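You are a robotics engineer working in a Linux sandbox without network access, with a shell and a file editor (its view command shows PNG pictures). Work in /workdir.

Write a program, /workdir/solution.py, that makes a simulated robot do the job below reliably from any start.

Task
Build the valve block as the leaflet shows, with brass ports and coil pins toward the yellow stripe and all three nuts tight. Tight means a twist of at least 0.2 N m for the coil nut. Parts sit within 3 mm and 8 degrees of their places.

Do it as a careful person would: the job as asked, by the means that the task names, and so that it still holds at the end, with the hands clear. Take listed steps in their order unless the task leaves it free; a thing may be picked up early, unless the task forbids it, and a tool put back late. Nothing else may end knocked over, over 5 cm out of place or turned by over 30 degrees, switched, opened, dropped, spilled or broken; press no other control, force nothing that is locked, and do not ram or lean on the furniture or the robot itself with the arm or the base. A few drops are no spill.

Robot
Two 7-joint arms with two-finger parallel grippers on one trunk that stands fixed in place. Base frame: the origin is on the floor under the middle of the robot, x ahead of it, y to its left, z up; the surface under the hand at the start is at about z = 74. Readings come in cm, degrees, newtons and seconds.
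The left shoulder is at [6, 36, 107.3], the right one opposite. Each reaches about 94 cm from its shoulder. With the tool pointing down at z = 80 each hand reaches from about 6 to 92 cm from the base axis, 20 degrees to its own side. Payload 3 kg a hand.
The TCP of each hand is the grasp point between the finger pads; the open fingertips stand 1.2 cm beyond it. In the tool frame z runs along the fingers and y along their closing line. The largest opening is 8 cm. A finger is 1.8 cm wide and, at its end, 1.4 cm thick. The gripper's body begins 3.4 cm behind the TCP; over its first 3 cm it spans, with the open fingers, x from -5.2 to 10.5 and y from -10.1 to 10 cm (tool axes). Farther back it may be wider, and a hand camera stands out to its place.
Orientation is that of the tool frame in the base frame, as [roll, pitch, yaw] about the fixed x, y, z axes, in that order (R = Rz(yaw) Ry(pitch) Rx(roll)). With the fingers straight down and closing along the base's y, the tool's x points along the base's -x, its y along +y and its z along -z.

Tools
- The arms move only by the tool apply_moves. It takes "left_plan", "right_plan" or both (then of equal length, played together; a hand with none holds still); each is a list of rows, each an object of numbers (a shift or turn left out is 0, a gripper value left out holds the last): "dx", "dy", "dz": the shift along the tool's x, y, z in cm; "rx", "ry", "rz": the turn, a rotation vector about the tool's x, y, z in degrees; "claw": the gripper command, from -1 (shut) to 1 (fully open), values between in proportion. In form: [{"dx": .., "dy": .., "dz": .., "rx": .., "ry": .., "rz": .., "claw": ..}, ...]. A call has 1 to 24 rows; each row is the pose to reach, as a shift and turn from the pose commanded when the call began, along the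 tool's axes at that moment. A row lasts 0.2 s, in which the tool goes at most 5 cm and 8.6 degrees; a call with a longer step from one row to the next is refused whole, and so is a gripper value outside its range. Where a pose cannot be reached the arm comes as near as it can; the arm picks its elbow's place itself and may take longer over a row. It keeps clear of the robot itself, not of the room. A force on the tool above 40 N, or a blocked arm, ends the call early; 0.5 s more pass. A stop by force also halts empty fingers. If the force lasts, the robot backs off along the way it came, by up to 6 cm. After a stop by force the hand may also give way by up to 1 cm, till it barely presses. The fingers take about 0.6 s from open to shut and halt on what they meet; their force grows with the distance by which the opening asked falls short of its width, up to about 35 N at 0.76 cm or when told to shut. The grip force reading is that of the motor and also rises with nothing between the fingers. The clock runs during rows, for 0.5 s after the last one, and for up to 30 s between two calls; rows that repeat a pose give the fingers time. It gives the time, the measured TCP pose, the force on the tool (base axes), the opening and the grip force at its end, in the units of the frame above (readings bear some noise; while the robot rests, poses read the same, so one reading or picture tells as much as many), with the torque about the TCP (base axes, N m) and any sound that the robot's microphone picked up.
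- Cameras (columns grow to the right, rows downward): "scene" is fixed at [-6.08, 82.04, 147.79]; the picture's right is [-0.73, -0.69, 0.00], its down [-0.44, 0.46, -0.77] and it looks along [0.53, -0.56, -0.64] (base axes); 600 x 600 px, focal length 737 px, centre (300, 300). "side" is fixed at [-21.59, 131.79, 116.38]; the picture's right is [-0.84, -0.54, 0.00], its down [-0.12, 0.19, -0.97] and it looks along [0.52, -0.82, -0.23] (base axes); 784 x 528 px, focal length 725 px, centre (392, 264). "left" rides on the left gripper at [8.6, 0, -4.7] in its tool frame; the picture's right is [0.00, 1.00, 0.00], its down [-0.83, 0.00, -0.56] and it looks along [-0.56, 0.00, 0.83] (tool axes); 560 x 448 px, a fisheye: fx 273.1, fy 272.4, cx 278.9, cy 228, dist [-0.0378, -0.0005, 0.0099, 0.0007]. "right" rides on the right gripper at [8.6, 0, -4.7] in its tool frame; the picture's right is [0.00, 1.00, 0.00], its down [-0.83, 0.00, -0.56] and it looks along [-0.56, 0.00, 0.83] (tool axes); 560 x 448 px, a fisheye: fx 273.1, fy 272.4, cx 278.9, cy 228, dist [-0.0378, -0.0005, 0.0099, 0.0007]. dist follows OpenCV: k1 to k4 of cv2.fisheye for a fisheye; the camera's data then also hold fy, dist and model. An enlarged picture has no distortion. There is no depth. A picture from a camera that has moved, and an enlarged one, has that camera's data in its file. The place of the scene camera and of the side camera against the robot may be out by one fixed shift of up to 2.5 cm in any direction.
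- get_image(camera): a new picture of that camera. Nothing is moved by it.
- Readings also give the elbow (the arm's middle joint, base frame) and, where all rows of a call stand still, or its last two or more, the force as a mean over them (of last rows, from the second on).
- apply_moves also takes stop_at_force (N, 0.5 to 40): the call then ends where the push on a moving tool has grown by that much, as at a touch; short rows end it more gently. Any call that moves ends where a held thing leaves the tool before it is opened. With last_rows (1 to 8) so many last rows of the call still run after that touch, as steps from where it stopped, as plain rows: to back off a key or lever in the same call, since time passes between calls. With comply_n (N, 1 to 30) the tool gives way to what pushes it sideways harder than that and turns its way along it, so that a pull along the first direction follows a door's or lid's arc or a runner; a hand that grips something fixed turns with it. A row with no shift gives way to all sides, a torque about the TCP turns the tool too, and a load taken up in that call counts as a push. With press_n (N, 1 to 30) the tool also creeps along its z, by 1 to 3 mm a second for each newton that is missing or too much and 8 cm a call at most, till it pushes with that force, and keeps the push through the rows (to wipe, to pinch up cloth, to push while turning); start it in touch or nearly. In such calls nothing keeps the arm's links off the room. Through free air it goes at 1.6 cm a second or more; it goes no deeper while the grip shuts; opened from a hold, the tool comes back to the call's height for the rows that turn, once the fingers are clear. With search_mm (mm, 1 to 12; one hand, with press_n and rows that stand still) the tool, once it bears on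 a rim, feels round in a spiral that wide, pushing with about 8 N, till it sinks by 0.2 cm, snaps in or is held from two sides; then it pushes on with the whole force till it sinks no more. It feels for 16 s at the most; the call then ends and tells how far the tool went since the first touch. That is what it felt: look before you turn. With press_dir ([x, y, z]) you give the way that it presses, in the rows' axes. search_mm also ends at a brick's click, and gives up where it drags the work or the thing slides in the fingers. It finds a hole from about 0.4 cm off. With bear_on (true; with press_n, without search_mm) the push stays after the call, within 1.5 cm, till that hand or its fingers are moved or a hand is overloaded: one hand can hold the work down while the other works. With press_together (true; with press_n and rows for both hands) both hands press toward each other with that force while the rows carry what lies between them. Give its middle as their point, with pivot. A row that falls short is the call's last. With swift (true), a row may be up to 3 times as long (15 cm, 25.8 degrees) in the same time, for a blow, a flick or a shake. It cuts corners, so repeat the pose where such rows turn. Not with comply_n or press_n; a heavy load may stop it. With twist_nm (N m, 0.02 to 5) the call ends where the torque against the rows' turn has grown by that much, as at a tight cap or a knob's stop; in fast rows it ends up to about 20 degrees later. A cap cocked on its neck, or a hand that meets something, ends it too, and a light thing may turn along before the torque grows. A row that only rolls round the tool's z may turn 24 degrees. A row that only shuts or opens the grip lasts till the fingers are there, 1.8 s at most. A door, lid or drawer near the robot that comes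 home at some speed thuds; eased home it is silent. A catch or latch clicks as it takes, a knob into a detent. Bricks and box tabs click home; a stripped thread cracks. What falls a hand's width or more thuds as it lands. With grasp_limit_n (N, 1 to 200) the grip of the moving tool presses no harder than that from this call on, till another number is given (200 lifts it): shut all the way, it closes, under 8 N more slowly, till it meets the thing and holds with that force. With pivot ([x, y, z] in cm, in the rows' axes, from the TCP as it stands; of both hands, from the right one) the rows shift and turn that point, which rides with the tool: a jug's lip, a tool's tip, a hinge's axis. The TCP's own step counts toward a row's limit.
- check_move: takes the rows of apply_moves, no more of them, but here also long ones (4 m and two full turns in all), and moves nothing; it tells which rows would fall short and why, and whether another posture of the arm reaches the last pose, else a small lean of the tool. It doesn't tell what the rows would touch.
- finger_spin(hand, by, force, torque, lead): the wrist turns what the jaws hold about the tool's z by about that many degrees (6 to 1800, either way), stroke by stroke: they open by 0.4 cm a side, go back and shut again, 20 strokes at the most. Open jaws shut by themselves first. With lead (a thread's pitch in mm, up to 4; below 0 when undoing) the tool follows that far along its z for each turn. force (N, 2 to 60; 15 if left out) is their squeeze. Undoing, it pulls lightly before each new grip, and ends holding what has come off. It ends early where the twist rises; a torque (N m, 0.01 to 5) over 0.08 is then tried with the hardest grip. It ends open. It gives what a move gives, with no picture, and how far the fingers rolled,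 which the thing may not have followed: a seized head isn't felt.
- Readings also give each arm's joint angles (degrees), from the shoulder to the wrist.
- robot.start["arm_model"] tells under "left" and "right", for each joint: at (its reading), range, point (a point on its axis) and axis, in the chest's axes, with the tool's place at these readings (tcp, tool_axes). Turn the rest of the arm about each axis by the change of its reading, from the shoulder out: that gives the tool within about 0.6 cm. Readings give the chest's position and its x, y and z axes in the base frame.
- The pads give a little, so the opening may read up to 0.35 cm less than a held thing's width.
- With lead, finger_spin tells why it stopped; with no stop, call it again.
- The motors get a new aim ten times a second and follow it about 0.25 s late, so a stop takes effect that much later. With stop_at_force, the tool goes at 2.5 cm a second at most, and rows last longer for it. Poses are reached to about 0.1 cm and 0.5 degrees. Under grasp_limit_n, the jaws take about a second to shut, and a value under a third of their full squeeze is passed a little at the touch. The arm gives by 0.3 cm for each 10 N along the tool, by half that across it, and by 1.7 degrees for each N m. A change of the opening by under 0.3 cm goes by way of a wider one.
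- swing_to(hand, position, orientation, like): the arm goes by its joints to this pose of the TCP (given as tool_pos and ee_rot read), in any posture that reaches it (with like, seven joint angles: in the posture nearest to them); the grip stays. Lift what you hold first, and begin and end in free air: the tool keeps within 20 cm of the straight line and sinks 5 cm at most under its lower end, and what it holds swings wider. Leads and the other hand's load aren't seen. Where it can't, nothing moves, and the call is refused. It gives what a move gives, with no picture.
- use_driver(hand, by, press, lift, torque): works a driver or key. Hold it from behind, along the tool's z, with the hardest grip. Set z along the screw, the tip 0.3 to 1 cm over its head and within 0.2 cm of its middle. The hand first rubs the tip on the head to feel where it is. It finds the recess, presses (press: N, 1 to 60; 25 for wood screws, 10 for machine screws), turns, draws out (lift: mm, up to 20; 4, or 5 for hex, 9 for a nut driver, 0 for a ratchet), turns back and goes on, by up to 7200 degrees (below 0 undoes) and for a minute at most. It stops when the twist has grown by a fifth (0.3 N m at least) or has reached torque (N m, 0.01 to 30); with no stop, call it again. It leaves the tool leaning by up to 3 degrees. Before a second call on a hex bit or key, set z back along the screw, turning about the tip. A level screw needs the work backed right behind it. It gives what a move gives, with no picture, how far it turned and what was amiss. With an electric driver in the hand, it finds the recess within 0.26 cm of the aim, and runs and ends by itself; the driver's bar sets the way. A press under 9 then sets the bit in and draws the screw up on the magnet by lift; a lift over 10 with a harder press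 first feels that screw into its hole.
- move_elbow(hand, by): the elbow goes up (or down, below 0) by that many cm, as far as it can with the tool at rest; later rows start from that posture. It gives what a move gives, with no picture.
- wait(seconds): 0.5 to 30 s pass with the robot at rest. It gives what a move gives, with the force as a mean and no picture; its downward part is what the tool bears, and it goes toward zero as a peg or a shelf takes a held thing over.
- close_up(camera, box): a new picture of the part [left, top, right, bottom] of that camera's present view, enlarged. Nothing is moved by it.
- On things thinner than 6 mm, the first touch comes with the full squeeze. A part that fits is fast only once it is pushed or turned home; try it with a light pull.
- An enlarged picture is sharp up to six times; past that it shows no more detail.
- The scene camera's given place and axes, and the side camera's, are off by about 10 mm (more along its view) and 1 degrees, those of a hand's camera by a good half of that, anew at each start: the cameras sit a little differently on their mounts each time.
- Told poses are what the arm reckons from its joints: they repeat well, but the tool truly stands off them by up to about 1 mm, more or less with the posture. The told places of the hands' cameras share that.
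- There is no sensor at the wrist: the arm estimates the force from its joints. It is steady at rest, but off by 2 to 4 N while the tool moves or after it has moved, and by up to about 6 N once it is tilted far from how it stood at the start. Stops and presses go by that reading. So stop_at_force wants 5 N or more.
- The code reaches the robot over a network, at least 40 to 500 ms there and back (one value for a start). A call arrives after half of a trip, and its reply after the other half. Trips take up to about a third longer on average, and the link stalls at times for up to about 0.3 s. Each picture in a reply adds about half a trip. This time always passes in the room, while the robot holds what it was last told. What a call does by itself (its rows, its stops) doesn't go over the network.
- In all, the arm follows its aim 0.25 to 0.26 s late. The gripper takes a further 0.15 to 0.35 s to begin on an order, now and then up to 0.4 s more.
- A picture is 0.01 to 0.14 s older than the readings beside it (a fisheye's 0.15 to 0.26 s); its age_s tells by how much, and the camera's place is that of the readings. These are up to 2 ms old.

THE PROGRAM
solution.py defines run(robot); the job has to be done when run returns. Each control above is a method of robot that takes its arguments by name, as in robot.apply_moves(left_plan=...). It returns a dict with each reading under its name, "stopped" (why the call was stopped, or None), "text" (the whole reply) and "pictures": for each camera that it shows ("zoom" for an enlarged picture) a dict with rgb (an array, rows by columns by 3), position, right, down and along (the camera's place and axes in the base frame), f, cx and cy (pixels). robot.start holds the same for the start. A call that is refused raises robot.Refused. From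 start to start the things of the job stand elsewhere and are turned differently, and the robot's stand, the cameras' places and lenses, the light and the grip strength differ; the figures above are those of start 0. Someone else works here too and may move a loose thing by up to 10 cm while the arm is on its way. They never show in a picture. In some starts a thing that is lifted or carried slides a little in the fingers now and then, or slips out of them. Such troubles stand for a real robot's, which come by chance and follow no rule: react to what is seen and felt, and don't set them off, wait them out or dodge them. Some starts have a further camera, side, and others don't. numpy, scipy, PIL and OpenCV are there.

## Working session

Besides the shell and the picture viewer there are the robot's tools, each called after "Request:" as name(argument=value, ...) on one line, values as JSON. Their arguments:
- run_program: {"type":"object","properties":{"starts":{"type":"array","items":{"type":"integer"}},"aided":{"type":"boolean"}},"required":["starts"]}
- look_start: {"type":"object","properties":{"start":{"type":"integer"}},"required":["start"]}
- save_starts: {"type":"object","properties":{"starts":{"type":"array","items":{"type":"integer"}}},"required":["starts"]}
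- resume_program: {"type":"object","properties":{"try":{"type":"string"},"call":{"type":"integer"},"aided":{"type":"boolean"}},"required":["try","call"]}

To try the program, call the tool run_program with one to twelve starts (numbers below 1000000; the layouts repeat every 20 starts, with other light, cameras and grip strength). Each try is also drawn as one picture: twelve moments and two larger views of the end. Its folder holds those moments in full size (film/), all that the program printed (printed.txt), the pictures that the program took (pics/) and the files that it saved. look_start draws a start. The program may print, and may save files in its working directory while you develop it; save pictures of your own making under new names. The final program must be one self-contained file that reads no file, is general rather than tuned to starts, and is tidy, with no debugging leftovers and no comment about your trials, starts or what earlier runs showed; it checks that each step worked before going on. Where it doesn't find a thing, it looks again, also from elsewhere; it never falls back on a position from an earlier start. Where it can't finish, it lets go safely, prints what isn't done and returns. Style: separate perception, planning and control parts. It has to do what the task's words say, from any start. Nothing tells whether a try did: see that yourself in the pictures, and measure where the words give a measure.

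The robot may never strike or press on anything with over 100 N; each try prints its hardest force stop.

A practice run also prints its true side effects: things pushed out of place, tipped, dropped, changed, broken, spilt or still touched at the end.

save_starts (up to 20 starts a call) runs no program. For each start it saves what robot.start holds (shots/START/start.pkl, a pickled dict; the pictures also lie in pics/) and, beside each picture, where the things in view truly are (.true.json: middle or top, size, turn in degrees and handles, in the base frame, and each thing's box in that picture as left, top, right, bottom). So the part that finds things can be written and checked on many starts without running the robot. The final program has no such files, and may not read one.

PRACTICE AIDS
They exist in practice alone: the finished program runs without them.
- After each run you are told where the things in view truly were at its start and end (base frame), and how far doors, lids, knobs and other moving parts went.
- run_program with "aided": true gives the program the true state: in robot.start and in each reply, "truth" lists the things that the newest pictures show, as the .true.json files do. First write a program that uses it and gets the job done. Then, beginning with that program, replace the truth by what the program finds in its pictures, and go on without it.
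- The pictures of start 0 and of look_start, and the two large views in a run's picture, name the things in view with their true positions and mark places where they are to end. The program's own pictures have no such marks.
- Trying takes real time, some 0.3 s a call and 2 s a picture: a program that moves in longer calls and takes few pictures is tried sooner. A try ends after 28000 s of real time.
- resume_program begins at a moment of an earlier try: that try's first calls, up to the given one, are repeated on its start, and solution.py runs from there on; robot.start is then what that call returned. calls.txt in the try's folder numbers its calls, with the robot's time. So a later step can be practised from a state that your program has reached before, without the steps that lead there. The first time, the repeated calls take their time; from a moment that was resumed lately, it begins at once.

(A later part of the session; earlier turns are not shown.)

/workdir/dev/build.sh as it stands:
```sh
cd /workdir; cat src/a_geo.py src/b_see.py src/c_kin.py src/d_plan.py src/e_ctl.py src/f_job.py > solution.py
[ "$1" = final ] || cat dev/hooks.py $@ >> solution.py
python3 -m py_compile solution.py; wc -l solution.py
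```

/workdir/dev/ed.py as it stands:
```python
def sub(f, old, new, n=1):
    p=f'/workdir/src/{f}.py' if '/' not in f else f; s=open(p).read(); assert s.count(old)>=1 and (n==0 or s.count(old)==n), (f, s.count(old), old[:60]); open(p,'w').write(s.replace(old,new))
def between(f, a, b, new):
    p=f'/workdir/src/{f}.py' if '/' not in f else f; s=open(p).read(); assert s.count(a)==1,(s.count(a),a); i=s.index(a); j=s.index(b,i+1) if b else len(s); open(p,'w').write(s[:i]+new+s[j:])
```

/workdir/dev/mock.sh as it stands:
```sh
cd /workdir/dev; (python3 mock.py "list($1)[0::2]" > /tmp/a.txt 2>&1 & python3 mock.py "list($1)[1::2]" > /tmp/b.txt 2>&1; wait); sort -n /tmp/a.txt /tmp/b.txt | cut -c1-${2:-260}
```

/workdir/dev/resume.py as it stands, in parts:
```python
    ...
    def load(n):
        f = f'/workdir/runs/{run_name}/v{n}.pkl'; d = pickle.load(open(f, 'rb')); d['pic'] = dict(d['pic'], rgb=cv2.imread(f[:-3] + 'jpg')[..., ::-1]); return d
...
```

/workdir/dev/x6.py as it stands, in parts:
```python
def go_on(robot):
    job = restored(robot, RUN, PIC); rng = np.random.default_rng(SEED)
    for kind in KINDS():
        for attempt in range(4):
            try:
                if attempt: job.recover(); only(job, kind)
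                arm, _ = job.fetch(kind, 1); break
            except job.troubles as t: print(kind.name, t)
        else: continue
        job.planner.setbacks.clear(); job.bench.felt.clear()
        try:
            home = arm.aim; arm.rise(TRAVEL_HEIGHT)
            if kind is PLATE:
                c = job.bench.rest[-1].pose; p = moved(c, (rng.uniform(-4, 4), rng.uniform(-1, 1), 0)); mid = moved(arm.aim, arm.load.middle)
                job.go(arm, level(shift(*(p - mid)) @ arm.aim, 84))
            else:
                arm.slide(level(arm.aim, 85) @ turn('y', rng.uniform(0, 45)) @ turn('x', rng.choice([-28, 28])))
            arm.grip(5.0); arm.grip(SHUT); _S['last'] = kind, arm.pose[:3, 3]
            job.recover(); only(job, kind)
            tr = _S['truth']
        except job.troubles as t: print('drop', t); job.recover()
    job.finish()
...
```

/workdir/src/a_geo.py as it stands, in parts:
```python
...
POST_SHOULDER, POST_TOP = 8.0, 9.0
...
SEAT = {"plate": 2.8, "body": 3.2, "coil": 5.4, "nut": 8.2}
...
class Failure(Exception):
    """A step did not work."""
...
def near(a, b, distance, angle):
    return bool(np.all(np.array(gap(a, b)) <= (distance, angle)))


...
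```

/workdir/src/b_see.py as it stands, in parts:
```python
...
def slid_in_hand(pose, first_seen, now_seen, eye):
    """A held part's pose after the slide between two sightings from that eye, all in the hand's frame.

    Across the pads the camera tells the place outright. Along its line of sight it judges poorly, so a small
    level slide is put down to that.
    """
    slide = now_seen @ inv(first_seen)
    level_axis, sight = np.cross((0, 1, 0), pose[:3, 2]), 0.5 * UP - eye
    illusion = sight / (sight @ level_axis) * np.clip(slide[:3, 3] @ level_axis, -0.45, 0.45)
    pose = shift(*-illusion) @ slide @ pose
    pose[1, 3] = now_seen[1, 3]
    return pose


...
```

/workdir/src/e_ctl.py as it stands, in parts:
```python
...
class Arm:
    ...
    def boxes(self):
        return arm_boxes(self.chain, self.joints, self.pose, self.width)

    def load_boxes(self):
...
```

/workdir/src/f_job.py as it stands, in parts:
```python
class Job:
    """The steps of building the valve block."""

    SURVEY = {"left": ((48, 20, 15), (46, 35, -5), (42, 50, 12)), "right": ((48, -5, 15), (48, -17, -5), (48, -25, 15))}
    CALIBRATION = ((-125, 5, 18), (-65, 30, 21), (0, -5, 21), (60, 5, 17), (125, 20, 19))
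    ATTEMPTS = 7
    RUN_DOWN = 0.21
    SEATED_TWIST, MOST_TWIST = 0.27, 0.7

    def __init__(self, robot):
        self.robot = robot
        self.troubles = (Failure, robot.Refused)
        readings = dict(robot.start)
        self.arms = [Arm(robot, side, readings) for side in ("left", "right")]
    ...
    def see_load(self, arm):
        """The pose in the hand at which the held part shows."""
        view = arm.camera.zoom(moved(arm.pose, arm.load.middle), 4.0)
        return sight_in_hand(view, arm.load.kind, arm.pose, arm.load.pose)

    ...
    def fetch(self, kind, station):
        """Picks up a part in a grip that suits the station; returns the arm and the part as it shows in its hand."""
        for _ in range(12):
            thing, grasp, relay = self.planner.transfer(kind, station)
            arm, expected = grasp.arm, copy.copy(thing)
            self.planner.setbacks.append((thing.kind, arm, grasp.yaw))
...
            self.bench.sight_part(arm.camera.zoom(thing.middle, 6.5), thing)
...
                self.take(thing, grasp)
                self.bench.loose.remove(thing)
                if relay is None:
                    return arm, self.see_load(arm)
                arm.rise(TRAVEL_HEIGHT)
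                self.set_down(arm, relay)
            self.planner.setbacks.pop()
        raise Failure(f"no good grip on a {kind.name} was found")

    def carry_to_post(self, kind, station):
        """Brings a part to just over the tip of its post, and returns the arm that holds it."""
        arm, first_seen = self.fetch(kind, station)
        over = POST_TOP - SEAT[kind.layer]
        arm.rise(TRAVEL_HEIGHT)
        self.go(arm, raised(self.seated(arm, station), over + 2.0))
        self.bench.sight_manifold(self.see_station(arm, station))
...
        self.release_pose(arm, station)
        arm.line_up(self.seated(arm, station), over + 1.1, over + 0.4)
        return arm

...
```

```bash
cd /workdir/dev; cat > e1.py <<'EOF'
from ed import *
sub('f_job', '''"""Picks up a part in a grip that suits the station; returns the arm and the part as it shows in its hand."""''', '''"""Picks up a part in a grip that suits the station, first moving or righting it if need be; returns the arm."""''')
sub('f_job', '''                    return arm, self.see_load(arm)
''', '''                    return arm
''')
sub('f_job', '''        arm, first_seen = self.fetch(kind, station)
        over = POST_TOP - SEAT[kind.layer]
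''', '''        arm, over = self.fetch(kind, station), POST_TOP - SEAT[kind.layer]
        first_seen = self.see_load(arm)
        if not near(first_seen, arm.load.pose, 0.6, 5):
            raise Failure(f"the {kind.name} does not lie in the hand as it should")
''')
sub('b_see', '-0.45, 0.45)', '-0.6, 0.6)')
sub('f_job', 'ATTEMPTS = 7', 'ATTEMPTS = 8')
sub('/workdir/dev/x6.py', 'arm, _ = job.fetch', 'arm = job.fetch')
EOF
python3 e1.py; rm e1.py; awk 'length>120{print FILENAME":"FNR": "$0}' ../src/*.py; sh mock.sh 'range(32)'; sh build.sh
```

```text
0 ok l80n l55c/ l55n 1344/30s
1 ok l80n l60c r55n 1339/21s
2 ok Rb Rc r55n/ l60c/ l55n 1401/26s
3 ok Rn l55n l55c r60n/ 1410/33s
4 ok Rp Rn r80n l60c l70n 1387/26s LIMITl7@2
5 ok l80n l65c r55n 1339/26s
6 ok l55n l70c r55n 1308/19s
7 ok l80n l75c l80c 1350/26s
8 ok Rp l80c r75c l55n 1334/26s
9 ok l80n l60c/ r60n 1353/26s LIMITr1@12
10 ok Rn l55n r60c/ r55n 1403/29s
11 ok Rb l80n l80c r55n 1307/19s
12 ok Rn r80n l55c/ l55n 1349/29s
13 ok Rc r80n r60c l80n 1387/23s
14 ok Rc l55n r75c l55n 1390/20s
15 ok Rp r55n r60c l55n 1312/26s
16 ok l80n l70c r70n 1285/23s LIMITl3@12
17 ok Rb Rc l80n l65c r55n 1303/20s
18 ok Rp Rc r55n r55c/ l60n 1426/19s
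19 ok r80n l60c/ l55n 1325/21s
20 ok Rp Rc r80n l55c/ l55n 1423/23s LIMITl7@1
21 ok Rp r55n r80c l55c/ 1397/24s
22 ok Rc l55n l60c r55n/ 1343/22s
23 ok Rc Rc Rc Rn l80n l65c r80n 1399/40s
24 ok Rp Rn r80n r75c l80n 1342/27s LIMITl7@2
25 ok l55n l80c r80n 1279/25s
26 ok Rc l70n l55c r55n 1302/17s
27 ok Rn Rn r80n l70c l65n 1377/21s
28 ok Rp r80n r70c l55n 1333/17s
29 ok r65n r75c l80n 1315/21s
30 ok Rn l80n l80c r80n 1344/23s
31 ok Rn r55n l55c l80n 1389/20s
2082 solution.py
```

```bash
cd /workdir; ls; ls dev src; wc -l src/*.py solution.py; cat dev/build.sh
```

```text
__pycache__
dev
pics
runs
shots
solution.py
src
start0
view
dev:
C.pkl
base.py
build.sh
cal0.npy
cal0.py
col.py
collect.py
ctx.sh
data.py
drop.sh
drops.py
ed.py
fc.py
hooks.py
kin.py
layouts.py
lib.py
meas.py
meas2.py
meas3.py
mock.py
mock.sh
mont.py
orth.py
probe.py
resume.py
slides.py
summ.py
t_arms.py
t_arms2.py
t_arms3.py
t_cal.py
t_drop.py
t_face.py
t_face2.py
t_first.py
t_held.py
t_k.py
t_lim.py
t_man.py
t_nutm.py
t_part.py
t_plan.py
t_post.py
t_route.py
t_sp.py
t_sur.py
t_tight.py
t_v.py
t_w.py
t_why.py
t_wide.py
t_x.py
tw.py
tw2.py
x1.py
x2.py
x3.py
x4.py
x5.py
x6.py

src:
a_geo.py
b_see.py
c_kin.py
d_plan.py
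e_ctl.py
f_job.py
   271 src/a_geo.py
   699 src/b_see.py
   219 src/c_kin.py
   291 src/d_plan.py
   126 src/e_ctl.py
   409 src/f_job.py
  2082 solution.py
  4097 total
cd /workdir; cat src/a_geo.py src/b_see.py src/c_kin.py src/d_plan.py src/e_ctl.py src/f_job.py > solution.py
[ "$1" = final ] || cat dev/hooks.py $@ >> solution.py
python3 -m py_compile solution.py; wc -l solution.py
```

```bash
cd /workdir; cat src/f_job.py
```

```text
class Job:
    """The steps of building the valve block."""

    SURVEY = {"left": ((48, 20, 15), (46, 35, -5), (42, 50, 12)), "right": ((48, -5, 15), (48, -17, -5), (48, -25, 15))}
    CALIBRATION = ((-125, 5, 18), (-65, 30, 21), (0, -5, 21), (60, 5, 17), (125, 20, 19))
    ATTEMPTS = 8
    RUN_DOWN = 0.21
    SEATED_TWIST, MOST_TWIST = 0.27, 0.7

    def __init__(self, robot):
        self.robot = robot
        self.troubles = (Failure, robot.Refused)
        readings = dict(robot.start)
        self.arms = [Arm(robot, side, readings) for side in ("left", "right")]
        self.bench = Bench(arm.chain.column for arm in self.arms)
        self.planner = Planner(self.bench, self.arms)
        self.surveys = 0
        self.tight = set()

    # ---- Getting about and looking ----

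    def other(self, arm):
        return self.arms[1 - self.arms.index(arm)]

    def go(self, arm, goal, opening=None):
        arm.travel(goal, self.bench.obstacles() + self.other(arm).boxes(), None if arm.load else opening)

    def park(self, arm):
        if not near(arm.pose, PARKING[arm.side], 1, 3):
            self.go(arm, PARKING[arm.side])

    def work_at(self, arm, goal, opening=None):
        self.park(self.other(arm))
        self.go(arm, goal, opening)

    def look(self, arm):
        return arm.camera.wide().without(arm.load_boxes() + self.other(arm).boxes())

    def survey(self):
        """Views of the whole table, each time from somewhat different places."""
        ahead, aside, yaw = ((0, 0, 0), (7, -4, 15), (-5, 4, -15))[self.surveys % 3]
        self.surveys += 1
        views = {}
        for arm in sorted(self.arms, key=lambda arm: gap(arm.pose, PARKING[arm.side])[0], reverse=True):
            views[arm] = []
            for x, y, pitch in self.SURVEY[arm.side]:
                self.work_at(arm, hand_pose((x + ahead, y + aside, 108), yaw, pitch), SHUT)
                views[arm].append(self.look(arm))
        return views

    def calibrate(self, arm):
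        """Finds how the arm's camera sits on its mount, from views all round the manifold."""
        bench, sightings = self.bench, []
        for roll, pitch, distance in self.CALIBRATION:
            middle = moved(bench.manifold, (0, 0, BLOCK_TOP))
            pose = self.planner.viewpoint(arm, middle, roll, pitch, distance)
            if pose is not None:
                self.work_at(arm, pose, OPEN)
                view = arm.camera.zoom(middle, 11)
                fit = sight_bare_manifold(view, bench.manifold)
                if fit.agreement > 0.55:
                    sightings.append((view, fit.pose))
        if len(sightings) < 3:
            raise Failure("the manifold was not seen well enough")
        error, fit = calibrate(sightings, MANIFOLD.model, upright(sightings[0][1]))
        if fit.agreement < 0.5:
            raise Failure("the views of the manifold do not agree")
        arm.camera.error, bench.manifold = arm.camera.error @ error, fit.pose
        return error

    def get_ready(self):
        """Finds everything, and returns the bodies in the order that the leaflet shows."""
        views = self.survey()
        self.bench.find_fixtures(sum(views.values(), []))
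        self.bench.find_walls(sum(views.values(), []))
        for arm in self.arms:
            arm.chain.walls = self.bench.walls
        errors = {arm: self.calibrate(arm) for arm in self.arms[::-1]}
        views = [view.corrected(errors[arm]) for arm in self.arms for view in views[arm]]
        self.bench.leaflet = find_leaflet(views)
        self.bench.find_parts(views)
        return read_leaflet(views, self.bench.leaflet)

    def take_stock(self):
        views = sum(self.survey().values(), [])
        self.bench.find_fixtures(views)
        self.bench.find_parts(views, [arm.load.kind for arm in self.arms if arm.load])

    def see_station(self, arm, station):
        point = moved(self.bench.manifold, (0.65 * STATIONS[station], 0, 4))
        return arm.camera.zoom(point, 8).without(arm.load_boxes() + self.other(arm).boxes())

    def check_station(self, arm, kind, station):
        """Looks from where the hand is; tells where such a part sits on that post, if one does."""
        view = self.see_station(arm, station)
        self.bench.sight_manifold(view.without([Thing(kind, self.bench.seat(station, kind)).box(0.3)]))
        return self.bench.sight_on_post(view, kind, station)

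    def visit_station(self, kind, station):
        """Goes to look at a station; tells where such a part sits on its post, if one does."""
        above = self.bench.post(station, POST_TOP + 4)
        for yaw, arm in itertools.product((90, 270), self.arms):
            if self.planner.accessible(arm, above @ hand_pose((0, 0, 0), yaw), OPEN, self.bench.obstacles(), 1.0):
                self.work_at(arm, above @ hand_pose((0, 0, 0), yaw), OPEN)
                return self.check_station(arm, kind, station)
        raise Failure("no hand can get over the manifold")

    # ---- Moving parts ----

    def take(self, thing, grasp):
        """Comes down on a part from just above it and grips it."""
        arm = grasp.arm
        pose = grasp_pose(thing, grasp)
        arm.slide(raised(pose, 2.7), 1.0)
        if arm.lower(pose, gain=1.0) > 0.3:
            self.bench.felt += hand_boxes(arm.width, raised(arm.pose, -2.0))[0:6:3]
            raise Failure(f"the fingers met something beside the {thing.kind.name}")
        arm.grip(SHUT)
        if arm.width < EMPTY:
            raise Failure(f"the fingers missed the {thing.kind.name}")
        held, planned = inv(arm.pose) @ thing.pose, inv(grip_pose(thing, grasp))
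        if not grasp.twist:
            planned[[0, 2], 3] = held[[0, 2], 3]
        arm.load = Thing(thing.kind, planned)

    def see_load(self, arm):
        """The pose in the hand at which the held part shows."""
        view = arm.camera.zoom(moved(arm.pose, arm.load.middle), 4.0)
        return sight_in_hand(view, arm.load.kind, arm.pose, arm.load.pose)

    def let_go(self, arm, opening):
        arm.grip(opening)
        arm.load = None
        arm.rise(TRAVEL_HEIGHT - 1)

    def set_down(self, arm, pose):
        load, goal = arm.load, setting_pose(pose, arm.load)
        self.work_at(arm, raised(goal, 3))
        arm.lower(goal, 0.3)
        self.let_go(arm, min(8.0, arm.width + 1.6))
        self.bench.loose.append(Thing(load.kind, upright(goal @ load.pose, load.kind.middle)))

    def fetch(self, kind, station):
        """Picks up a part in a grip that suits the station, first moving or righting it if need be; returns the arm."""
        for _ in range(12):
            thing, grasp, relay = self.planner.transfer(kind, station)
            arm, expected = grasp.arm, copy.copy(thing)
            self.planner.setbacks.append((thing.kind, arm, grasp.yaw))
            self.work_at(arm, look_pose(thing, grasp), grasp.opening)
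            self.bench.sight_part(arm.camera.zoom(thing.middle, 6.5), thing)
            if thing.lies_like(expected) and self.planner.can_take(thing, grasp, self.bench.obstacles(but=thing), 0.0):
                self.take(thing, grasp)
                self.bench.loose.remove(thing)
                if relay is None:
                    return arm
                arm.rise(TRAVEL_HEIGHT)
                self.set_down(arm, relay)
            self.planner.setbacks.pop()
        raise Failure(f"no good grip on a {kind.name} was found")

    def carry_to_post(self, kind, station):
        """Brings a part to just over the tip of its post, and returns the arm that holds it."""
        arm, over = self.fetch(kind, station), POST_TOP - SEAT[kind.layer]
        first_seen = self.see_load(arm)
        if not near(first_seen, arm.load.pose, 0.6, 5):
            raise Failure(f"the {kind.name} does not lie in the hand as it should")
        arm.rise(TRAVEL_HEIGHT)
        self.go(arm, raised(self.seated(arm, station), over + 2.0))
        self.bench.sight_manifold(self.see_station(arm, station))
        arm.load.pose = slid_in_hand(arm.load.pose, first_seen, self.see_load(arm), arm.camera.mount[:3, 3])
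        self.release_pose(arm, station)
        arm.line_up(self.seated(arm, station), over + 1.1, over + 0.4)
        return arm

    def take_on_post(self, kind, station, place):
        """Grips a part that hangs on its post and turns it straight; returns the arm that holds it."""
        thing = Thing(kind, self.bench.seat(station, kind) @ (shift(z=place[2, 3]) if kind is NUT else place))
        grasp = self.planner.grasp_on_post(thing, station)
        arm = grasp.arm
        self.work_at(arm, look_pose(thing, grasp), AJAR)
        self.take(thing, grasp)
        arm.slide(level(self.seated(arm, station), arm.pose[2, 3]), 0.3)
        return arm

    def seated(self, arm, station):
        """The hand's pose with the part that it holds on its seat."""
        return self.bench.seat(station, arm.load.kind) @ inv(arm.load.pose)

    def release_pose(self, arm, station):
        height = self.planner.release_height(arm.load.kind, station, inv(arm.load.pose), leeway=0.3)
        if height is None:
            raise Failure(f"the {arm.load.kind.name} has slid too far in the fingers")
        return raised(self.seated(arm, station), height)

    def slide_on(self, arm, station):
        """Slides the held plate, body or coil down its post."""
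        kind, bottom = arm.load.kind, self.release_pose(arm, station)
        axis = self.bench.seat(station, kind)
        entered = raised(self.seated(arm, station), POST_SHOULDER + 0.35 - SEAT[kind.layer])
        if entered[2, 3] < arm.pose[2, 3] and arm.lower(entered, 0.2) > 0.3:
            raise Failure(f"the {kind.name} missed the tip of its post")
        for yaw in (0, 2.5, -2.5, 0.5):
            goal = axis @ turn("z", yaw) @ inv(axis) @ bottom
            if yaw:
                arm.slide(level(goal, arm.pose[2, 3] + 0.4), 0.3)
            arm.stir(0.18)
            if arm.lower(goal, 0.3, gain=0.5) < 0.25:
                return self.let_go(arm, AJAR)
        raise Failure(f"the {kind.name} caught on its way down the post")

    # ---- Nuts ----

    def screw_on(self, arm, station):
        """Starts the held nut on its thread and runs it down to a turn or so short of the coil."""
        seated, axis = self.seated(arm, station), self.bench.seat(station, NUT)
        height, tip = arm.pose[2, 3] - seated[2, 3], POST_TOP - SEAT["nut"]
        if height > tip + 0.2 and not 0 < arm.lower(raised(seated, tip - 0.5), 0.06) < 0.9:
            raise Failure("the nut did not meet the tip of its post")
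        start = raised(arm.aim, -0.1)
        arm.move([axis @ shift(z=-THREAD_PITCH * angle / 360) @ turn("z", -angle) @ inv(axis) @ start
                  for angle in np.linspace(8, 168, 21)])
        arm.grip(AJAR)
        arm.load, height = None, min(height, tip) - THREAD_PITCH * 168 / 360
        middle = hand_pose(self.planner.nut_grip(station) + height * UP, heading(-start[:3, 0]) - 84)
        joints = arm.chain.solve(middle, arm.joints)
        first, stroke = self.planner.stroke(arm, middle, joints, self.bench.fixed_boxes(), 0.3, 170)
        if stroke < 30:
            raise Failure("there is no room to turn the nut")
        arm.slide(rolled(middle, first))
        while height > self.RUN_DOWN + 0.01:
            angle = min(stroke, (height - self.RUN_DOWN) / THREAD_PITCH * 360)
            height -= THREAD_PITCH * angle / 360
            arm.slide(raised(arm.aim, -THREAD_PITCH * angle / 360))
            if arm.roll(angle, opening=SHUT) or arm.width < EMPTY:
                raise Failure("the nut did not run down its thread")
            arm.roll(-angle, opening=AJAR)
        arm.rise(TRAVEL_HEIGHT)

    def twist(self, arm, start, angle, torque):
        """One tightening stroke; tells how far it went and whether it met that torque."""
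        arm.slide(start)
        arm.grip(SHUT)
        if arm.width < EMPTY:
            raise Failure("the nut is not on its post")
        stopped = arm.roll(angle, 4.1, twist_nm=torque)
        angle = gap(start, arm.pose)[1]
        arm.grip(AJAR)
        if stopped and "twist" not in stopped and "torque" not in stopped:
            raise Failure(f"the turning hand stopped: {stopped}")
        return angle, bool(stopped)

    def turn_until_tight(self, arm, middle):
        """Turns a nut until strokes running meet the wanted twist, then draws it up as far as the pads hold.

        The twist reading is noisy, so it takes more such strokes where the nut cannot be expected to be down yet.
        """
        room = self.bench.fixed_boxes() + self.other(arm).boxes()
        first, stroke = self.planner.stroke(arm, middle, arm.joints, room, APART - 0.5, LONGEST_STROKE)
        if stroke < 20:
            raise Failure("the hands have no room beside each other")
        start, turned, stops = rolled(middle, first), 0.0, 0
        while stops < (2 if THREAD_PITCH * turned / 360 > 0.75 * self.RUN_DOWN else 4):
            angle, stopped = self.twist(arm, start, stroke, self.SEATED_TWIST)
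            turned, stops = turned + angle, stops + 1 if stopped else 0
            if turned > 1400:
                raise Failure("the nut does not get tight")
        for _ in range(int(np.ceil(160 / stroke))):
            self.twist(arm, start, stroke, self.MOST_TWIST)

    def turn_nut(self, arm, grip, station):
        """Brings a hand round a nut, tightens it and comes off it again."""
        self.go(arm, raised(self.bench.manifold @ grip, 3.8), AJAR)
        self.bench.sight_manifold(self.see_station(arm, station))
        entry = raised(self.bench.manifold @ grip, 0.3)
        arm.line_up(entry, 2.0, 0.0)
        try:
            self.turn_until_tight(arm, raised(entry, -0.25))
            self.tight.add(station)
        finally:
            arm.grip(AJAR)
            arm.slide(entry)
            arm.rise(entry[2, 3] + 3.5)
        self.bench.sight_manifold(self.see_station(arm, station))

    def hold_and_turn(self, plan, station):
        holder, path = plan.holder, [self.bench.manifold @ step for step in plan.path]
        way_in = [pose for a, b in zip(path, path[1:]) for pose in holder.chain.line(a, b, 0.7)]
        self.work_at(holder, path[0], plan.opening)
        holder.change_posture(holder.chain.posture(path[0]))
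        try:
            holder.move(way_in, stop_at_force=TOUCH + 3)
            holder.grip(SHUT)
            self.turn_nut(plan.turner, plan.grip, station)
        finally:
            with contextlib.suppress(Failure):
                self.park(plan.turner)
            holder.grip(plan.opening)
            nearest = min(range(len(way_in)), key=lambda index: gap(way_in[index], holder.aim)[0])
            holder.follow(way_in[nearest::-1], stop_at_force=2 * TOUCH)

    def tighten(self, station):
        for attempt in range(self.ATTEMPTS):
            try:
                if attempt:
                    self.recover()
                    self.visit_station(NUT, station)
                if station not in self.tight:
                    plans = list(itertools.islice(self.planner.tightenings(station), 1 + 3 * attempt))
                    if not plans:
                        raise Failure("the hands have no room beside each other")
                    self.hold_and_turn(plans[3 * attempt % len(plans)], station)
                return
            except self.troubles as trouble:
                print(f"Tightening nut {station + 1}: {trouble}.")

    # ---- The whole job ----

    def draw_back(self):
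        """Frees the fingers and lifts both hands; one that the other holds up goes after it."""
        for arm in self.arms:
            if arm.load and arm.width < EMPTY:
                arm.load = None
            if not arm.load and arm.pose[2, 3] < TRAVEL_HEIGHT - 2:
                arm.grip(min(8.0, max(AJAR, arm.width)))
            with contextlib.suppress(Failure):
                arm.rise(TRAVEL_HEIGHT)
        for arm in self.arms:
            arm.rise(TRAVEL_HEIGHT - 1)
            arm.lift_elbow()

    def recover(self):
        """Draws the hands back, looks at the whole table again and sets down what is still held."""
        self.draw_back()
        self.take_stock()
        for arm in self.arms:
            if arm.load:
                place = next(self.planner.places(arm, arm.load, arm.pose @ arm.load.pose, self.bench.obstacles()), None)
                if place is None:
                    raise Failure(f"there is no room to set the {arm.load.kind.name} down")
                self.set_down(arm, place)

    def put_on(self, kind, station, place):
        """Seats a part from the table, or the one that hangs at that place on the post, and looks that it sits."""
        arm = self.carry_to_post(kind, station) if place is None else self.take_on_post(kind, station, place)
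        if kind is NUT:
            self.screw_on(arm, station)
        else:
            self.slide_on(arm, station)
        if not is_seated(kind, self.check_station(arm, kind, station)):
            raise Failure(f"the {kind.name} is not on its seat")

    def fit(self, kind, station):
        for attempt in range(self.ATTEMPTS):
            try:
                place = None
                if attempt:
                    self.recover()
                    place = self.visit_station(kind, station)
                if not is_seated(kind, place):
                    self.put_on(kind, station, place)
                self.bench.stacks[station].append(kind)
                self.planner.setbacks.clear()
                self.bench.felt.clear()
                return
            except self.troubles as trouble:
                print(f"Station {station + 1}: {trouble}.")
        raise Failure(f"the {kind.name} could not be fitted on station {station + 1}")

    def build(self):
        for attempt in range(3):
            try:
                bodies = self.get_ready()
                break
            except self.troubles as trouble:
                print(f"Looking again: {trouble}.")
        else:
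            raise Failure("the things of the job were not found")
        for layer in ([PLATE] * 3, bodies, [COIL] * 3, [NUT] * 3):
            for station, kind in enumerate(layer):
                self.fit(kind, station)
        for station in range(len(STATIONS)):
            self.tighten(station)

    def finish(self):
        """Lets go, moves the hands clear and tells what is not done."""
        try:
            if any(arm.load or arm.pose[2, 3] < TRAVEL_HEIGHT - 2 for arm in self.arms):
                self.recover()
            for arm in self.arms:
                self.park(arm)
        except self.troubles as trouble:
            print(f"The hands are not parked: {trouble}.")
        for station, stack in enumerate(self.bench.stacks):
            if len(stack) < len(LAYERS):
                print(f"Not done: station {station + 1} lacks its {', '.join(LAYERS[len(stack):])}.")
            elif station not in self.tight:
                print(f"Not done: the nut of station {station + 1} is not known to be tight.")


def run(robot):
    job = Job(robot)
    try:
        job.build()
    except job.troubles as trouble:
        print(f"Giving up: {trouble}.")
    finally:
        job.finish()
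```

```bash
cd /workdir; cat src/d_plan.py src/e_ctl.py
```

```text
OPEN, AJAR, SHUT = 4.4, 3.6, 0.0
PARKING = {"left": hand_pose((38, 62, 108), 0, 12), "right": hand_pose((48, -29, 108), 0, 15)}
LOOK_HEIGHT = 6.0
APART = 2.0
LONGEST_STROKE = 80
TIPPING_PITCH = 50
# Where the TCP goes on each part (along it, and above its underside), and how far it may be let fall.
GRIP_POINT = {"plate": (-3.2, 1.15), "body": (-1.0, 2.4), "coil": (0.0, 2.2), "nut": (0.0, 1.5)}
MOST_FALL = {"plate": 0.75, "body": 0.35, "coil": 0.15, "nut": 0.05}

Grasp = namedtuple("Grasp", "cost arm yaw pitch twist offset opening")
Transfer = namedtuple("Transfer", "thing grasp relay")
Tightening = namedtuple("Tightening", "turner grip stroke holder path opening")


def grip_pose(thing, grasp):
    """The hand's pose in the frame of a part, once the fingers have shut on it."""
    kind, centre = thing.kind, (thing.kind.low + thing.kind.high) / 2
    along, height = GRIP_POINT[kind.layer]
    if kind is kind.upright:
        grip = hand_pose((0, along + grasp.offset if grasp.yaw % 180 else centre[1], height), grasp.yaw, grasp.pitch)
    else:
        grip = hand_pose(centre, grasp.yaw, grasp.pitch) @ shift(z=-0.4)
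    return raised(grip, max(0.0, TABLE + (0.1 if kind is PLATE else 0.3) - lowest_point(thing.pose @ grip, OPEN)))


def grasp_pose(thing, grasp):
    return rolled(thing.pose @ grip_pose(thing, grasp), grasp.twist)


def look_pose(thing, grasp):
    """Where the hand stops to look before it takes a part; higher where its pitch brings the camera down."""
    return raised(grasp_pose(thing, grasp), LOOK_HEIGHT + max(0.0, -grasp.pitch / 6))


def as_load(thing, grasp):
    return Thing(thing.kind, inv(grip_pose(thing, grasp)))


def setting_pose(hand, load):
    """The hand's pose at the height at which its load is on the table, or as near to it as the hand allows."""
    underside = min(moved(hand @ load.pose, solid.points)[:, 2].min() for solid in load.kind.model[0])
    return raised(hand, TABLE - min(underside, lowest_point(hand, OPEN) - 0.15))


def rights(kind, grasp):
    """Whether pitching the hand as far as it goes tips a tumbled part onto a steady face nearer to its underside."""
    after = turn("y", 90) @ turn("z", -grasp.yaw) @ kind.tumble
    height = abs(after[2, :3]) @ (kind.upright.high - kind.upright.low)
    nearer, steady = after[2, 2] > kind.tumble[2, 2] + 0.9, after[2, 1] < 0.9 and height < 5
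    return TIPPING_PITCH - grasp.pitch > 65 and nearer and steady


class Planner:
    """Chooses hands, grips and places from what is known of the bench."""

    def __init__(self, bench, arms):
        self.bench, self.arms = bench, arms
        self.setbacks = []
        self.parked_other = {}
        for arm, other in itertools.permutations(arms):
            pose = PARKING[other.side]
            self.parked_other[arm] = arm_boxes(other.chain, other.chain.posture(pose), pose, OPEN)

    def reaches(self, arm, pose):
        """Whether the arm gets to a pose while the other is parked."""
        joints, other = arm.chain.posture(pose), self.parked_other[arm]
        return (joints is not None and hand_clearance(pose, OPEN, other, 7) > 6
                and clearance(arm.chain.forearm(joints), other + self.bench.fixed_boxes()) > Chain.LINK_RADIUS + 2)

    def accessible(self, arm, pose, opening, obstacles, margin=0.4):
        """Whether the hand can come straight down to the pose."""
        heights = (0, 1.5, 3, 4.5, LOOK_HEIGHT, max(LOOK_HEIGHT, TRAVEL_HEIGHT - pose[2, 3]))
        return (all(hand_clearance(raised(pose, height), opening, obstacles) > margin for height in heights)
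                and all(self.reaches(arm, raised(pose, height)) for height in (0, heights[-1])))

    def grasps(self, thing, square):
        """The ways to take a part, the best first. A grasp that is not square may turn the part as it shuts."""
        kind, grasps = thing.kind, []
        yaws = range(0, 360, 30 if square else 10) if kind.is_round else (90, 270) if square else (90, 270, 0, 180)
        twists = (0,) if square or kind.is_round else (0, -15, 15, -30, 30)
        offsets = (0, 1.5, 3, 4.5) if kind is PLATE and not square else (0,)
        pitches = range(-24, 49, 6) if not square else (0,) if kind in (PLATE, NUT) else range(-18, 19, 6)
        for arm, yaw, twist in itertools.product(self.arms, yaws, twists):
            width = (kind.high - kind.low)[0 if yaw % 180 else 1]
            opening = min(8.0, max(OPEN, width + 1.2) + abs(twist) / 25)
            values = arm.chain.describe(thing.pose @ hand_pose((0, 0, 0), yaw - twist))
            cost = (abs(twist) / 10 + 5 * (not 2 < width < 3) + (values[5] / 150) ** 2
                    + abs(values[1] - arm.chain.shoulder[1]) / 40 + (kind is PLATE and yaw == 90)
                    + 2 * self.setbacks.count((kind, arm, yaw)) + 3 * (thing.quality < 0.5))
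            grasps += [Grasp(cost + abs(pitch) / 8 + offset / 9, arm, yaw, pitch, twist, offset, opening)
                       for pitch in pitches for offset in offsets if yaw % 180 or not offset]
        return sorted(grasps, key=lambda grasp: grasp.cost)

    def can_take(self, thing, grasp, obstacles, margin=0.4):
        deep_enough = lowest_tip(grip_pose(thing, grasp)) < 0.6 * thing.kind.high[2]
        return deep_enough and self.accessible(grasp.arm, grasp_pose(thing, grasp), grasp.opening, obstacles, margin)

    def release_height(self, kind, station, grip, leeway=0.0):
        """How far above its seat the hand has to let a part go, or None where that is too far."""
        centred = grip @ shift(y=inv(grip)[1, 3])
        seated, boxes = self.bench.seat(station, kind) @ centred, self.bench.block_boxes()
        return next((height for height in np.arange(0.04, MOST_FALL[kind.layer] + leeway, 0.05)
                     if hand_clearance(raised(seated, height), AJAR, boxes) > 0.1), None)

    def can_fit(self, arm, kind, station, grip):
        pose = self.bench.seat(station, kind) @ grip
        sweep = (0, 45, 90, 135, 170) if kind is NUT else (0,)
        return (arm.chain.describe(pose)[5] - sweep[-1] > -150
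                and all(self.accessible(arm, pose @ turn("z", roll), AJAR, self.bench.fixed_boxes()) for roll in sweep)
                and self.release_height(kind, station, grip) is not None)

    def useful_grasp(self, thing, station, obstacles):
        """The best grasp that brings an upright part to the station or rights a tumbled one, or None."""
        kind = thing.kind
        if thing.leans:
            return None
        if kind is kind.upright:
            return next((grasp for grasp in self.grasps(thing, square=True) if self.can_take(thing, grasp, obstacles)
                         and self.can_fit(grasp.arm, kind, station, grip_pose(thing, grasp))), None)
        return next((grasp for grasp in sorted(self.grasps(thing, square=False), key=lambda grasp: grasp.pitch)
                     if not grasp.twist and rights(kind, grasp) and self.can_take(thing, grasp, obstacles)), None)

    def grasp_on_post(self, thing, station):
        for grasp in self.grasps(thing, square=True):
            if (self.accessible(grasp.arm, grasp_pose(thing, grasp), AJAR, self.bench.obstacles(), 0.0)
                    and self.can_fit(grasp.arm, thing.kind, station, grip_pose(thing, grasp))):
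                return grasp
        raise Failure(f"no hand can get at the {thing.kind.name} on its post")

    def places(self, arm, load, origin, obstacles, tipping=False):
        """Poses in which a hand can set its load down, flat or tipping it, the handiest first."""
        spots = self.bench.bare_spots
        costs = norm(spots - origin[:3, 3], axis=1) + 1.5 * norm(spots - (48, 10 * arm.chain.outward, TABLE), axis=1)
        clear = (spot for spot in spots[costs.argsort()] if clearance(spot[None], obstacles) > 7)
        hand = hand_pose((0, 0, 0), 180, TIPPING_PITCH) if tipping else upright(origin) @ inv(load.pose)
        hand = shift(*-moved(hand, load.middle)) @ hand
        for spot in itertools.islice(clear, 0, 60, 3):
            for yaw in sorted(range(-150, 181, 30), key=abs):
                pose = setting_pose(shift(*spot) @ turn("z", yaw) @ hand, load)
                if self.accessible(arm, pose, 8.0, obstacles, 1.0):
                    yield pose

    def transfers(self, things, station):
        """Parts with grasps that bring them to the station or a step nearer to it, the best first."""
        options = [Transfer(thing, self.useful_grasp(thing, station, self.bench.obstacles(but=thing)), None)
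                   for thing in things]
        for thing, grasp, _ in sorted((plan for plan in options if plan.grasp), key=lambda plan: plan.grasp.cost):
            if thing.kind is thing.kind.upright:
                yield Transfer(thing, grasp, None)
            obstacles = self.bench.obstacles(but=thing)
            for pose in self.places(grasp.arm, as_load(thing, grasp), thing.pose, obstacles, tipping=True):
                yield Transfer(thing, grasp, pose)
        for margin, thing in itertools.product((0.4, 0.1), things):
            obstacles, grasps = self.bench.obstacles(but=thing), self.grasps(thing, square=False)
            possible = (grasp for grasp in grasps if self.can_take(thing, grasp, obstacles, margin))
            for grasp in itertools.islice(possible, 4):
                load = as_load(thing, grasp)
                for pose in self.places(grasp.arm, load, thing.pose, obstacles):
                    lying = [Thing(thing.kind, upright(pose @ load.pose) @ turn("z", yaw)) for yaw in (-8, 8)]
                    if all(self.useful_grasp(option, station, obstacles) for option in lying):
                        yield Transfer(thing, grasp, pose)

    def transfer(self, kind, station):
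        things = [thing for thing in self.bench.loose if thing.kind.upright is kind]
        plan = next(self.transfers(things, station), None)
        if plan is None:
            self.bench.felt.clear()
            raise Failure(f"no hand can get at the {kind.name}" if things else f"no {kind.name} was found")
        return plan

    def viewpoint(self, arm, point, roll, pitch, distance):
        """A pose from which a hand's camera looks at a point, with about that pitch, or None."""
        obstacles = self.bench.obstacles()
        for change in (0, -12, 12, -24):
            pose = arm.chain.compose(np.r_[point, 0, 0, roll]) @ turn("y", pitch + change)
            camera = pose @ arm.camera.mount
            pose = shift(*(point - distance * camera[:3, 2] - camera[:3, 3])) @ pose
            pose = raised(pose, max(0.0, TRAVEL_HEIGHT - 1.5 - lowest_point(pose, OPEN)))
            if hand_clearance(pose, OPEN, obstacles) > 1.8 and self.reaches(arm, pose):
                return pose
        return None

    def nut_grip(self, station):
        return moved(self.bench.seat(station, NUT), (0, *GRIP_POINT["nut"]))

    @staticmethod
    def stroke(arm, pose, joints, obstacles, margin, longest):
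        """Where the free part of a stroke round a pose begins, and its length."""
        reach = {}
        for way in (-1, 1):
            reach[way], posture = 0, joints
            while reach[way] < longest / 2 and joints is not None:
                goal = rolled(pose, way * (reach[way] + 5))
                posture = arm.chain.solve(goal, posture)
                if (arm.chain.slack(posture) < 2 or hand_clearance(goal, AJAR, obstacles, margin) < margin
                        or clearance(arm.chain.forearm(posture), obstacles) < Chain.LINK_RADIUS + margin):
                    break
                reach[way] += 5
        return -reach[-1], reach[-1] + reach[1]

    def turning_poses(self, arm, station, lean):
        """Poses of that lean all round a nut, with None for those that the arm does not get to."""
        point = self.nut_grip(station)
        point[2] += lowest_tip(hand_pose(point, 0)) - lowest_tip(hand_pose(point, 0, lean))
        poses = [arm.chain.compose(np.r_[point, 0, 0, roll]) @ turn("y", lean) for roll in range(150, -151, -10)]
        return [pose if self.accessible(arm, pose, AJAR, self.bench.fixed_boxes(), APART) else None for pose in poses]

    def tightenings(self, station):
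        """Ways to tighten a nut while the other hand keeps the manifold from turning along, the best first."""
        bench, short = self.bench, []
        others = bench.fixed_boxes() + bench.block_boxes()[1:] + bench.rest + [thing.box(0.3) for thing in bench.loose]
        holds = [(path, opening) for path, opening in (*nut_holds(station), *corner_stops(station))
                 if all(hand_clearance(bench.manifold @ step, opening, others, 0.3) >= 0.3 for step in path[::-1])]
        for lean in (0, -15, 25):
            poses = {arm: self.turning_poses(arm, station, lean) for arm in self.arms}
            for (path, opening), (turner, holder) in itertools.product(holds, itertools.permutations(self.arms)):
                plan = self.tightening(turner, poses[turner], holder, path, opening)
                if plan and plan.stroke >= 55:
                    yield plan
                elif plan:
                    short.append(plan)
        yield from sorted(short, key=lambda plan: -plan.stroke)

    def tightening(self, turner, poses, holder, path, opening):
        """The plan for these roles and this path of the holding hand, or None where the arms have no room for it."""
        manifold, fixed = self.bench.manifold, self.bench.fixed_boxes()
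        above, hold = manifold @ path[0], manifold @ path[-1]
        joints = holder.chain.solve(hold, holder.chain.posture(above)) if self.reaches(holder, above) else None
        if holder.chain.slack(joints) < 3 or clearance(holder.chain.forearm(joints), fixed) < Chain.LINK_RADIUS + 1:
            return None
        room = arm_boxes(holder.chain, joints, hold, opening) + fixed
        pose = roomiest(poses, room)
        if pose is None or not self.accessible(turner, pose, AJAR, room, APART - 0.5):
            return None
        first, stroke = self.stroke(turner, pose, turner.chain.posture(pose), room, APART, LONGEST_STROKE)
        grip = inv(manifold) @ rolled(pose, first + stroke / 2)
        return Tightening(turner, grip, stroke, holder, path, opening) if stroke >= 20 else None


def roomiest(poses, obstacles):
    """Of poses 10 degrees apart round a nut, the middle of the longest run that keeps off the obstacles, or None."""
    def is_free(pose):
        return pose is not None and hand_clearance(pose, AJAR, obstacles, APART) >= APART

    run = max((list(run) for free, run in itertools.groupby(poses, is_free) if free), key=len, default=None)
    return run and rolled(run[0], 5 * (len(run) - 1))


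def nut_holds(station):
    """Paths in the manifold's frame, with their openings, that lead round the nut at the other end."""
    if STATIONS[station]:
        for pitch, yaw in itertools.product((45, 30, -30, 60), range(0, 360, 15)):
            hold = hand_pose((-STATIONS[station], POST_Y, 0), yaw, pitch) @ shift(z=-0.5)
            hold = raised(hold, SEAT["nut"] + 0.35 - lowest_tip(hold))
            yield [raised(hold, height) for height in (6, 4, 2, 0)], OPEN + 0.4


def corner_stops(station):
    """Paths in the manifold's frame that set shut fingertips in the way of a corner that would swing round."""
    for lean, end in itertools.product((25, 15, 35, 45, 55), (1, -1)):
        if end * STATIONS[station] <= 0:
            for pose in fingertip_poses(lean):
                stop = shift(7.7, -3.3) @ pose
                path = [shift(1, -1, height) @ stop for height in (12, 9, 6, 4, 2, 0)] + [stop]
                yield [turn("z", 90 - 90 * end) @ step for step in path], SHUT


@functools.cache
def fingertip_poses(lean):
    """Poses of a shut hand of that lean whose fingertips touch a low wall at y = 0, from x = 0 on."""
    poses = []
    for way, yaw in itertools.product(range(-120, 46, 15), range(0, 360, 15)):
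        pose = turn("z", way) @ turn("y", lean) @ hand_pose((0, 0, 0), yaw)
        points = moved(pose, hand_points(SHUT))
        floor = points[norm(points, axis=1) < 3, 2].min() - 1.3
        low = points[points[:, 2] < floor + BLOCK_TOP + 0.1]
        touching = low[low[:, 1] > low[:, 1].max() - 0.1]
        if points[:, 2].min() > floor + 0.8 and norm(touching, axis=1).max() < 3:
            poses.append(shift(-touching[:, 0].min(), -low[:, 1].max(), -floor) @ pose)
    return poses


def arm_boxes(chain, joints, pose, opening):
    """The room that an arm takes up."""
    forearm = chain.forearm(joints)
    links = [Box(shift(*point), np.zeros(3), chain.LINK_RADIUS)
             for point in (*forearm, *np.linspace(chain.shoulder, forearm[0], 5, endpoint=False))]
    return hand_boxes(opening, pose) + links


# ======================================================================================
# Control
# ======================================================================================

TOUCH = 7.0
EMPTY = 1.25


class Arm:
    """One arm with its gripper and camera."""

    def __init__(self, robot, side, readings):
        self.robot, self.side, self.readings = robot, side, readings
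        self.chain = Chain(robot.start, side)
        self.aim = self.pose
        self.camera = HandCamera(robot, self)
        self.load = None

    def reading(self, name):
        return np.array(self.readings[f"{self.side}_{name}"], float)

    @property
    def pose(self):
        pose = shift(*self.reading("tool_pos"))
        pose[:3, :3] = Rotation.from_euler("xyz", self.reading("ee_rot"), degrees=True).as_matrix()
        return pose

    @property
    def joints(self):
        return self.reading("joint angles")

    @property
    def width(self):
        return float(self.reading("width"))

    def boxes(self):
        return arm_boxes(self.chain, self.joints, self.pose, self.width)

    def load_boxes(self):
        return [Thing(self.load.kind, self.pose @ self.load.pose).box(0.3)] if self.load else []

    def follow(self, poses, opening=None, **options):
        """Moves through the poses, and tells why it stopped if it did."""
        for first in range(0, len(poses), 21):
            batch = poses[first:first + 21]
            rows = [dict(zip(("dx", "dy", "dz", "rx", "ry", "rz"), to_vector(inv(self.aim) @ pose).round(4).tolist()))
                    for pose in batch]
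            if opening is not None:
                rows[0]["claw"] = opening / 4 - 1
            reply = self.robot.apply_moves(**{self.side + "_plan": rows}, **options)
            self.readings.update(reply)
            self.aim = batch[-1]
            if reply["stopped"] or not near(self.aim, self.pose, 0.9, 2.5):
                self.aim = self.pose
                return reply["stopped"] or "it fell short"
        return None

    def move(self, poses, opening=None, **options):
        stopped = self.follow(poses, opening, **options)
        if stopped:
            raise Failure(f"the {self.side} arm stopped: {stopped}")

    def slide(self, goal, step=2.0, **options):
        self.move(self.chain.line(self.aim, goal, step), **options)

    def rise(self, height):
        if height > self.aim[2, 3]:
            goal = level(self.aim, height)
            self.move([*self.chain.line(self.aim, goal, 1.2), goal])

    def lower(self, goal, step=0.5, gain=0.7):
        """Goes down to a pose or to a touch, making up for the arm's straying; tells how far short it ended."""
        stray = to_vector(inv(self.pose) @ level(goal, self.pose[2, 3]))
        start = self.aim @ to_pose(gain * stray)
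        poses = self.chain.line(start, raised(start, goal[2, 3] - self.pose[2, 3]), step)
        stopped = self.follow(poses, stop_at_force=TOUCH)
        self.check_load()
        return self.pose[2, 3] - goal[2, 3] if stopped else 0.0

    def line_up(self, goal, first, second):
        """Comes down over a pose by way of two heights, so that the arm strays no more from the second on."""
        self.slide(raised(goal, first), 1.0)
        if self.lower(raised(goal, second), gain=1.0) > 0.3:
            raise Failure(f"the {self.side} hand met something on its way down")

    def stir(self, radius):
        """Goes once round a small level circle."""
        self.move([shift(*point) @ self.aim for point in ring((0, 0, 0), 2 * radius)[::3]] + [self.aim] * 2)

    def grip(self, opening):
        self.follow([self.aim], opening)

    def check_load(self):
        if self.load and self.width < EMPTY:
            raise Failure(f"the {self.load.kind.name} slipped from the hand")

    def change_posture(self, goal):
        """Swings the elbow round in small steps while the hand stays, as far as the robot finds a way."""
        pose, start = self.pose, self.joints
        place = dict(position=self.reading("tool_pos").tolist(), orientation=self.reading("ee_rot").tolist())
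        for between in np.linspace(start, goal, int(abs(goal - start).max() / 20 + 1.75))[1:]:
            like = self.chain.solve(pose, between)
            if like is not None:
                with contextlib.suppress(self.robot.Refused):
                    self.readings.update(self.robot.swing_to(hand=self.side, like=like.tolist(), **place))
                    self.aim = pose

    def lift_elbow(self):
        self.readings.update(self.robot.move_elbow(hand=self.side, by=30))

    def travel(self, goal, obstacles, opening=None):
        width = max(self.width, opening or 0.0)
        for leg in plan_route(self.chain, self.joints, self.aim, goal, width, obstacles):
            if leg.posture is not None:
                self.change_posture(leg.posture)
            self.move([*leg.poses, *(leg.poses[-1:] or [self.aim])], opening)
        if not near(self.aim, self.pose, 0.25, 0.8):
            self.aim = self.pose
        self.check_load()

    def roll(self, angle, step=22.0, opening=None, **options):
        """Sets the grip, then turns the hand clockwise about the upright through its fingers."""
        angles = np.linspace(0, angle, int(abs(angle) / step) + 2)
        return self.follow([rolled(self.aim, part) for part in angles], opening, **options)
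```

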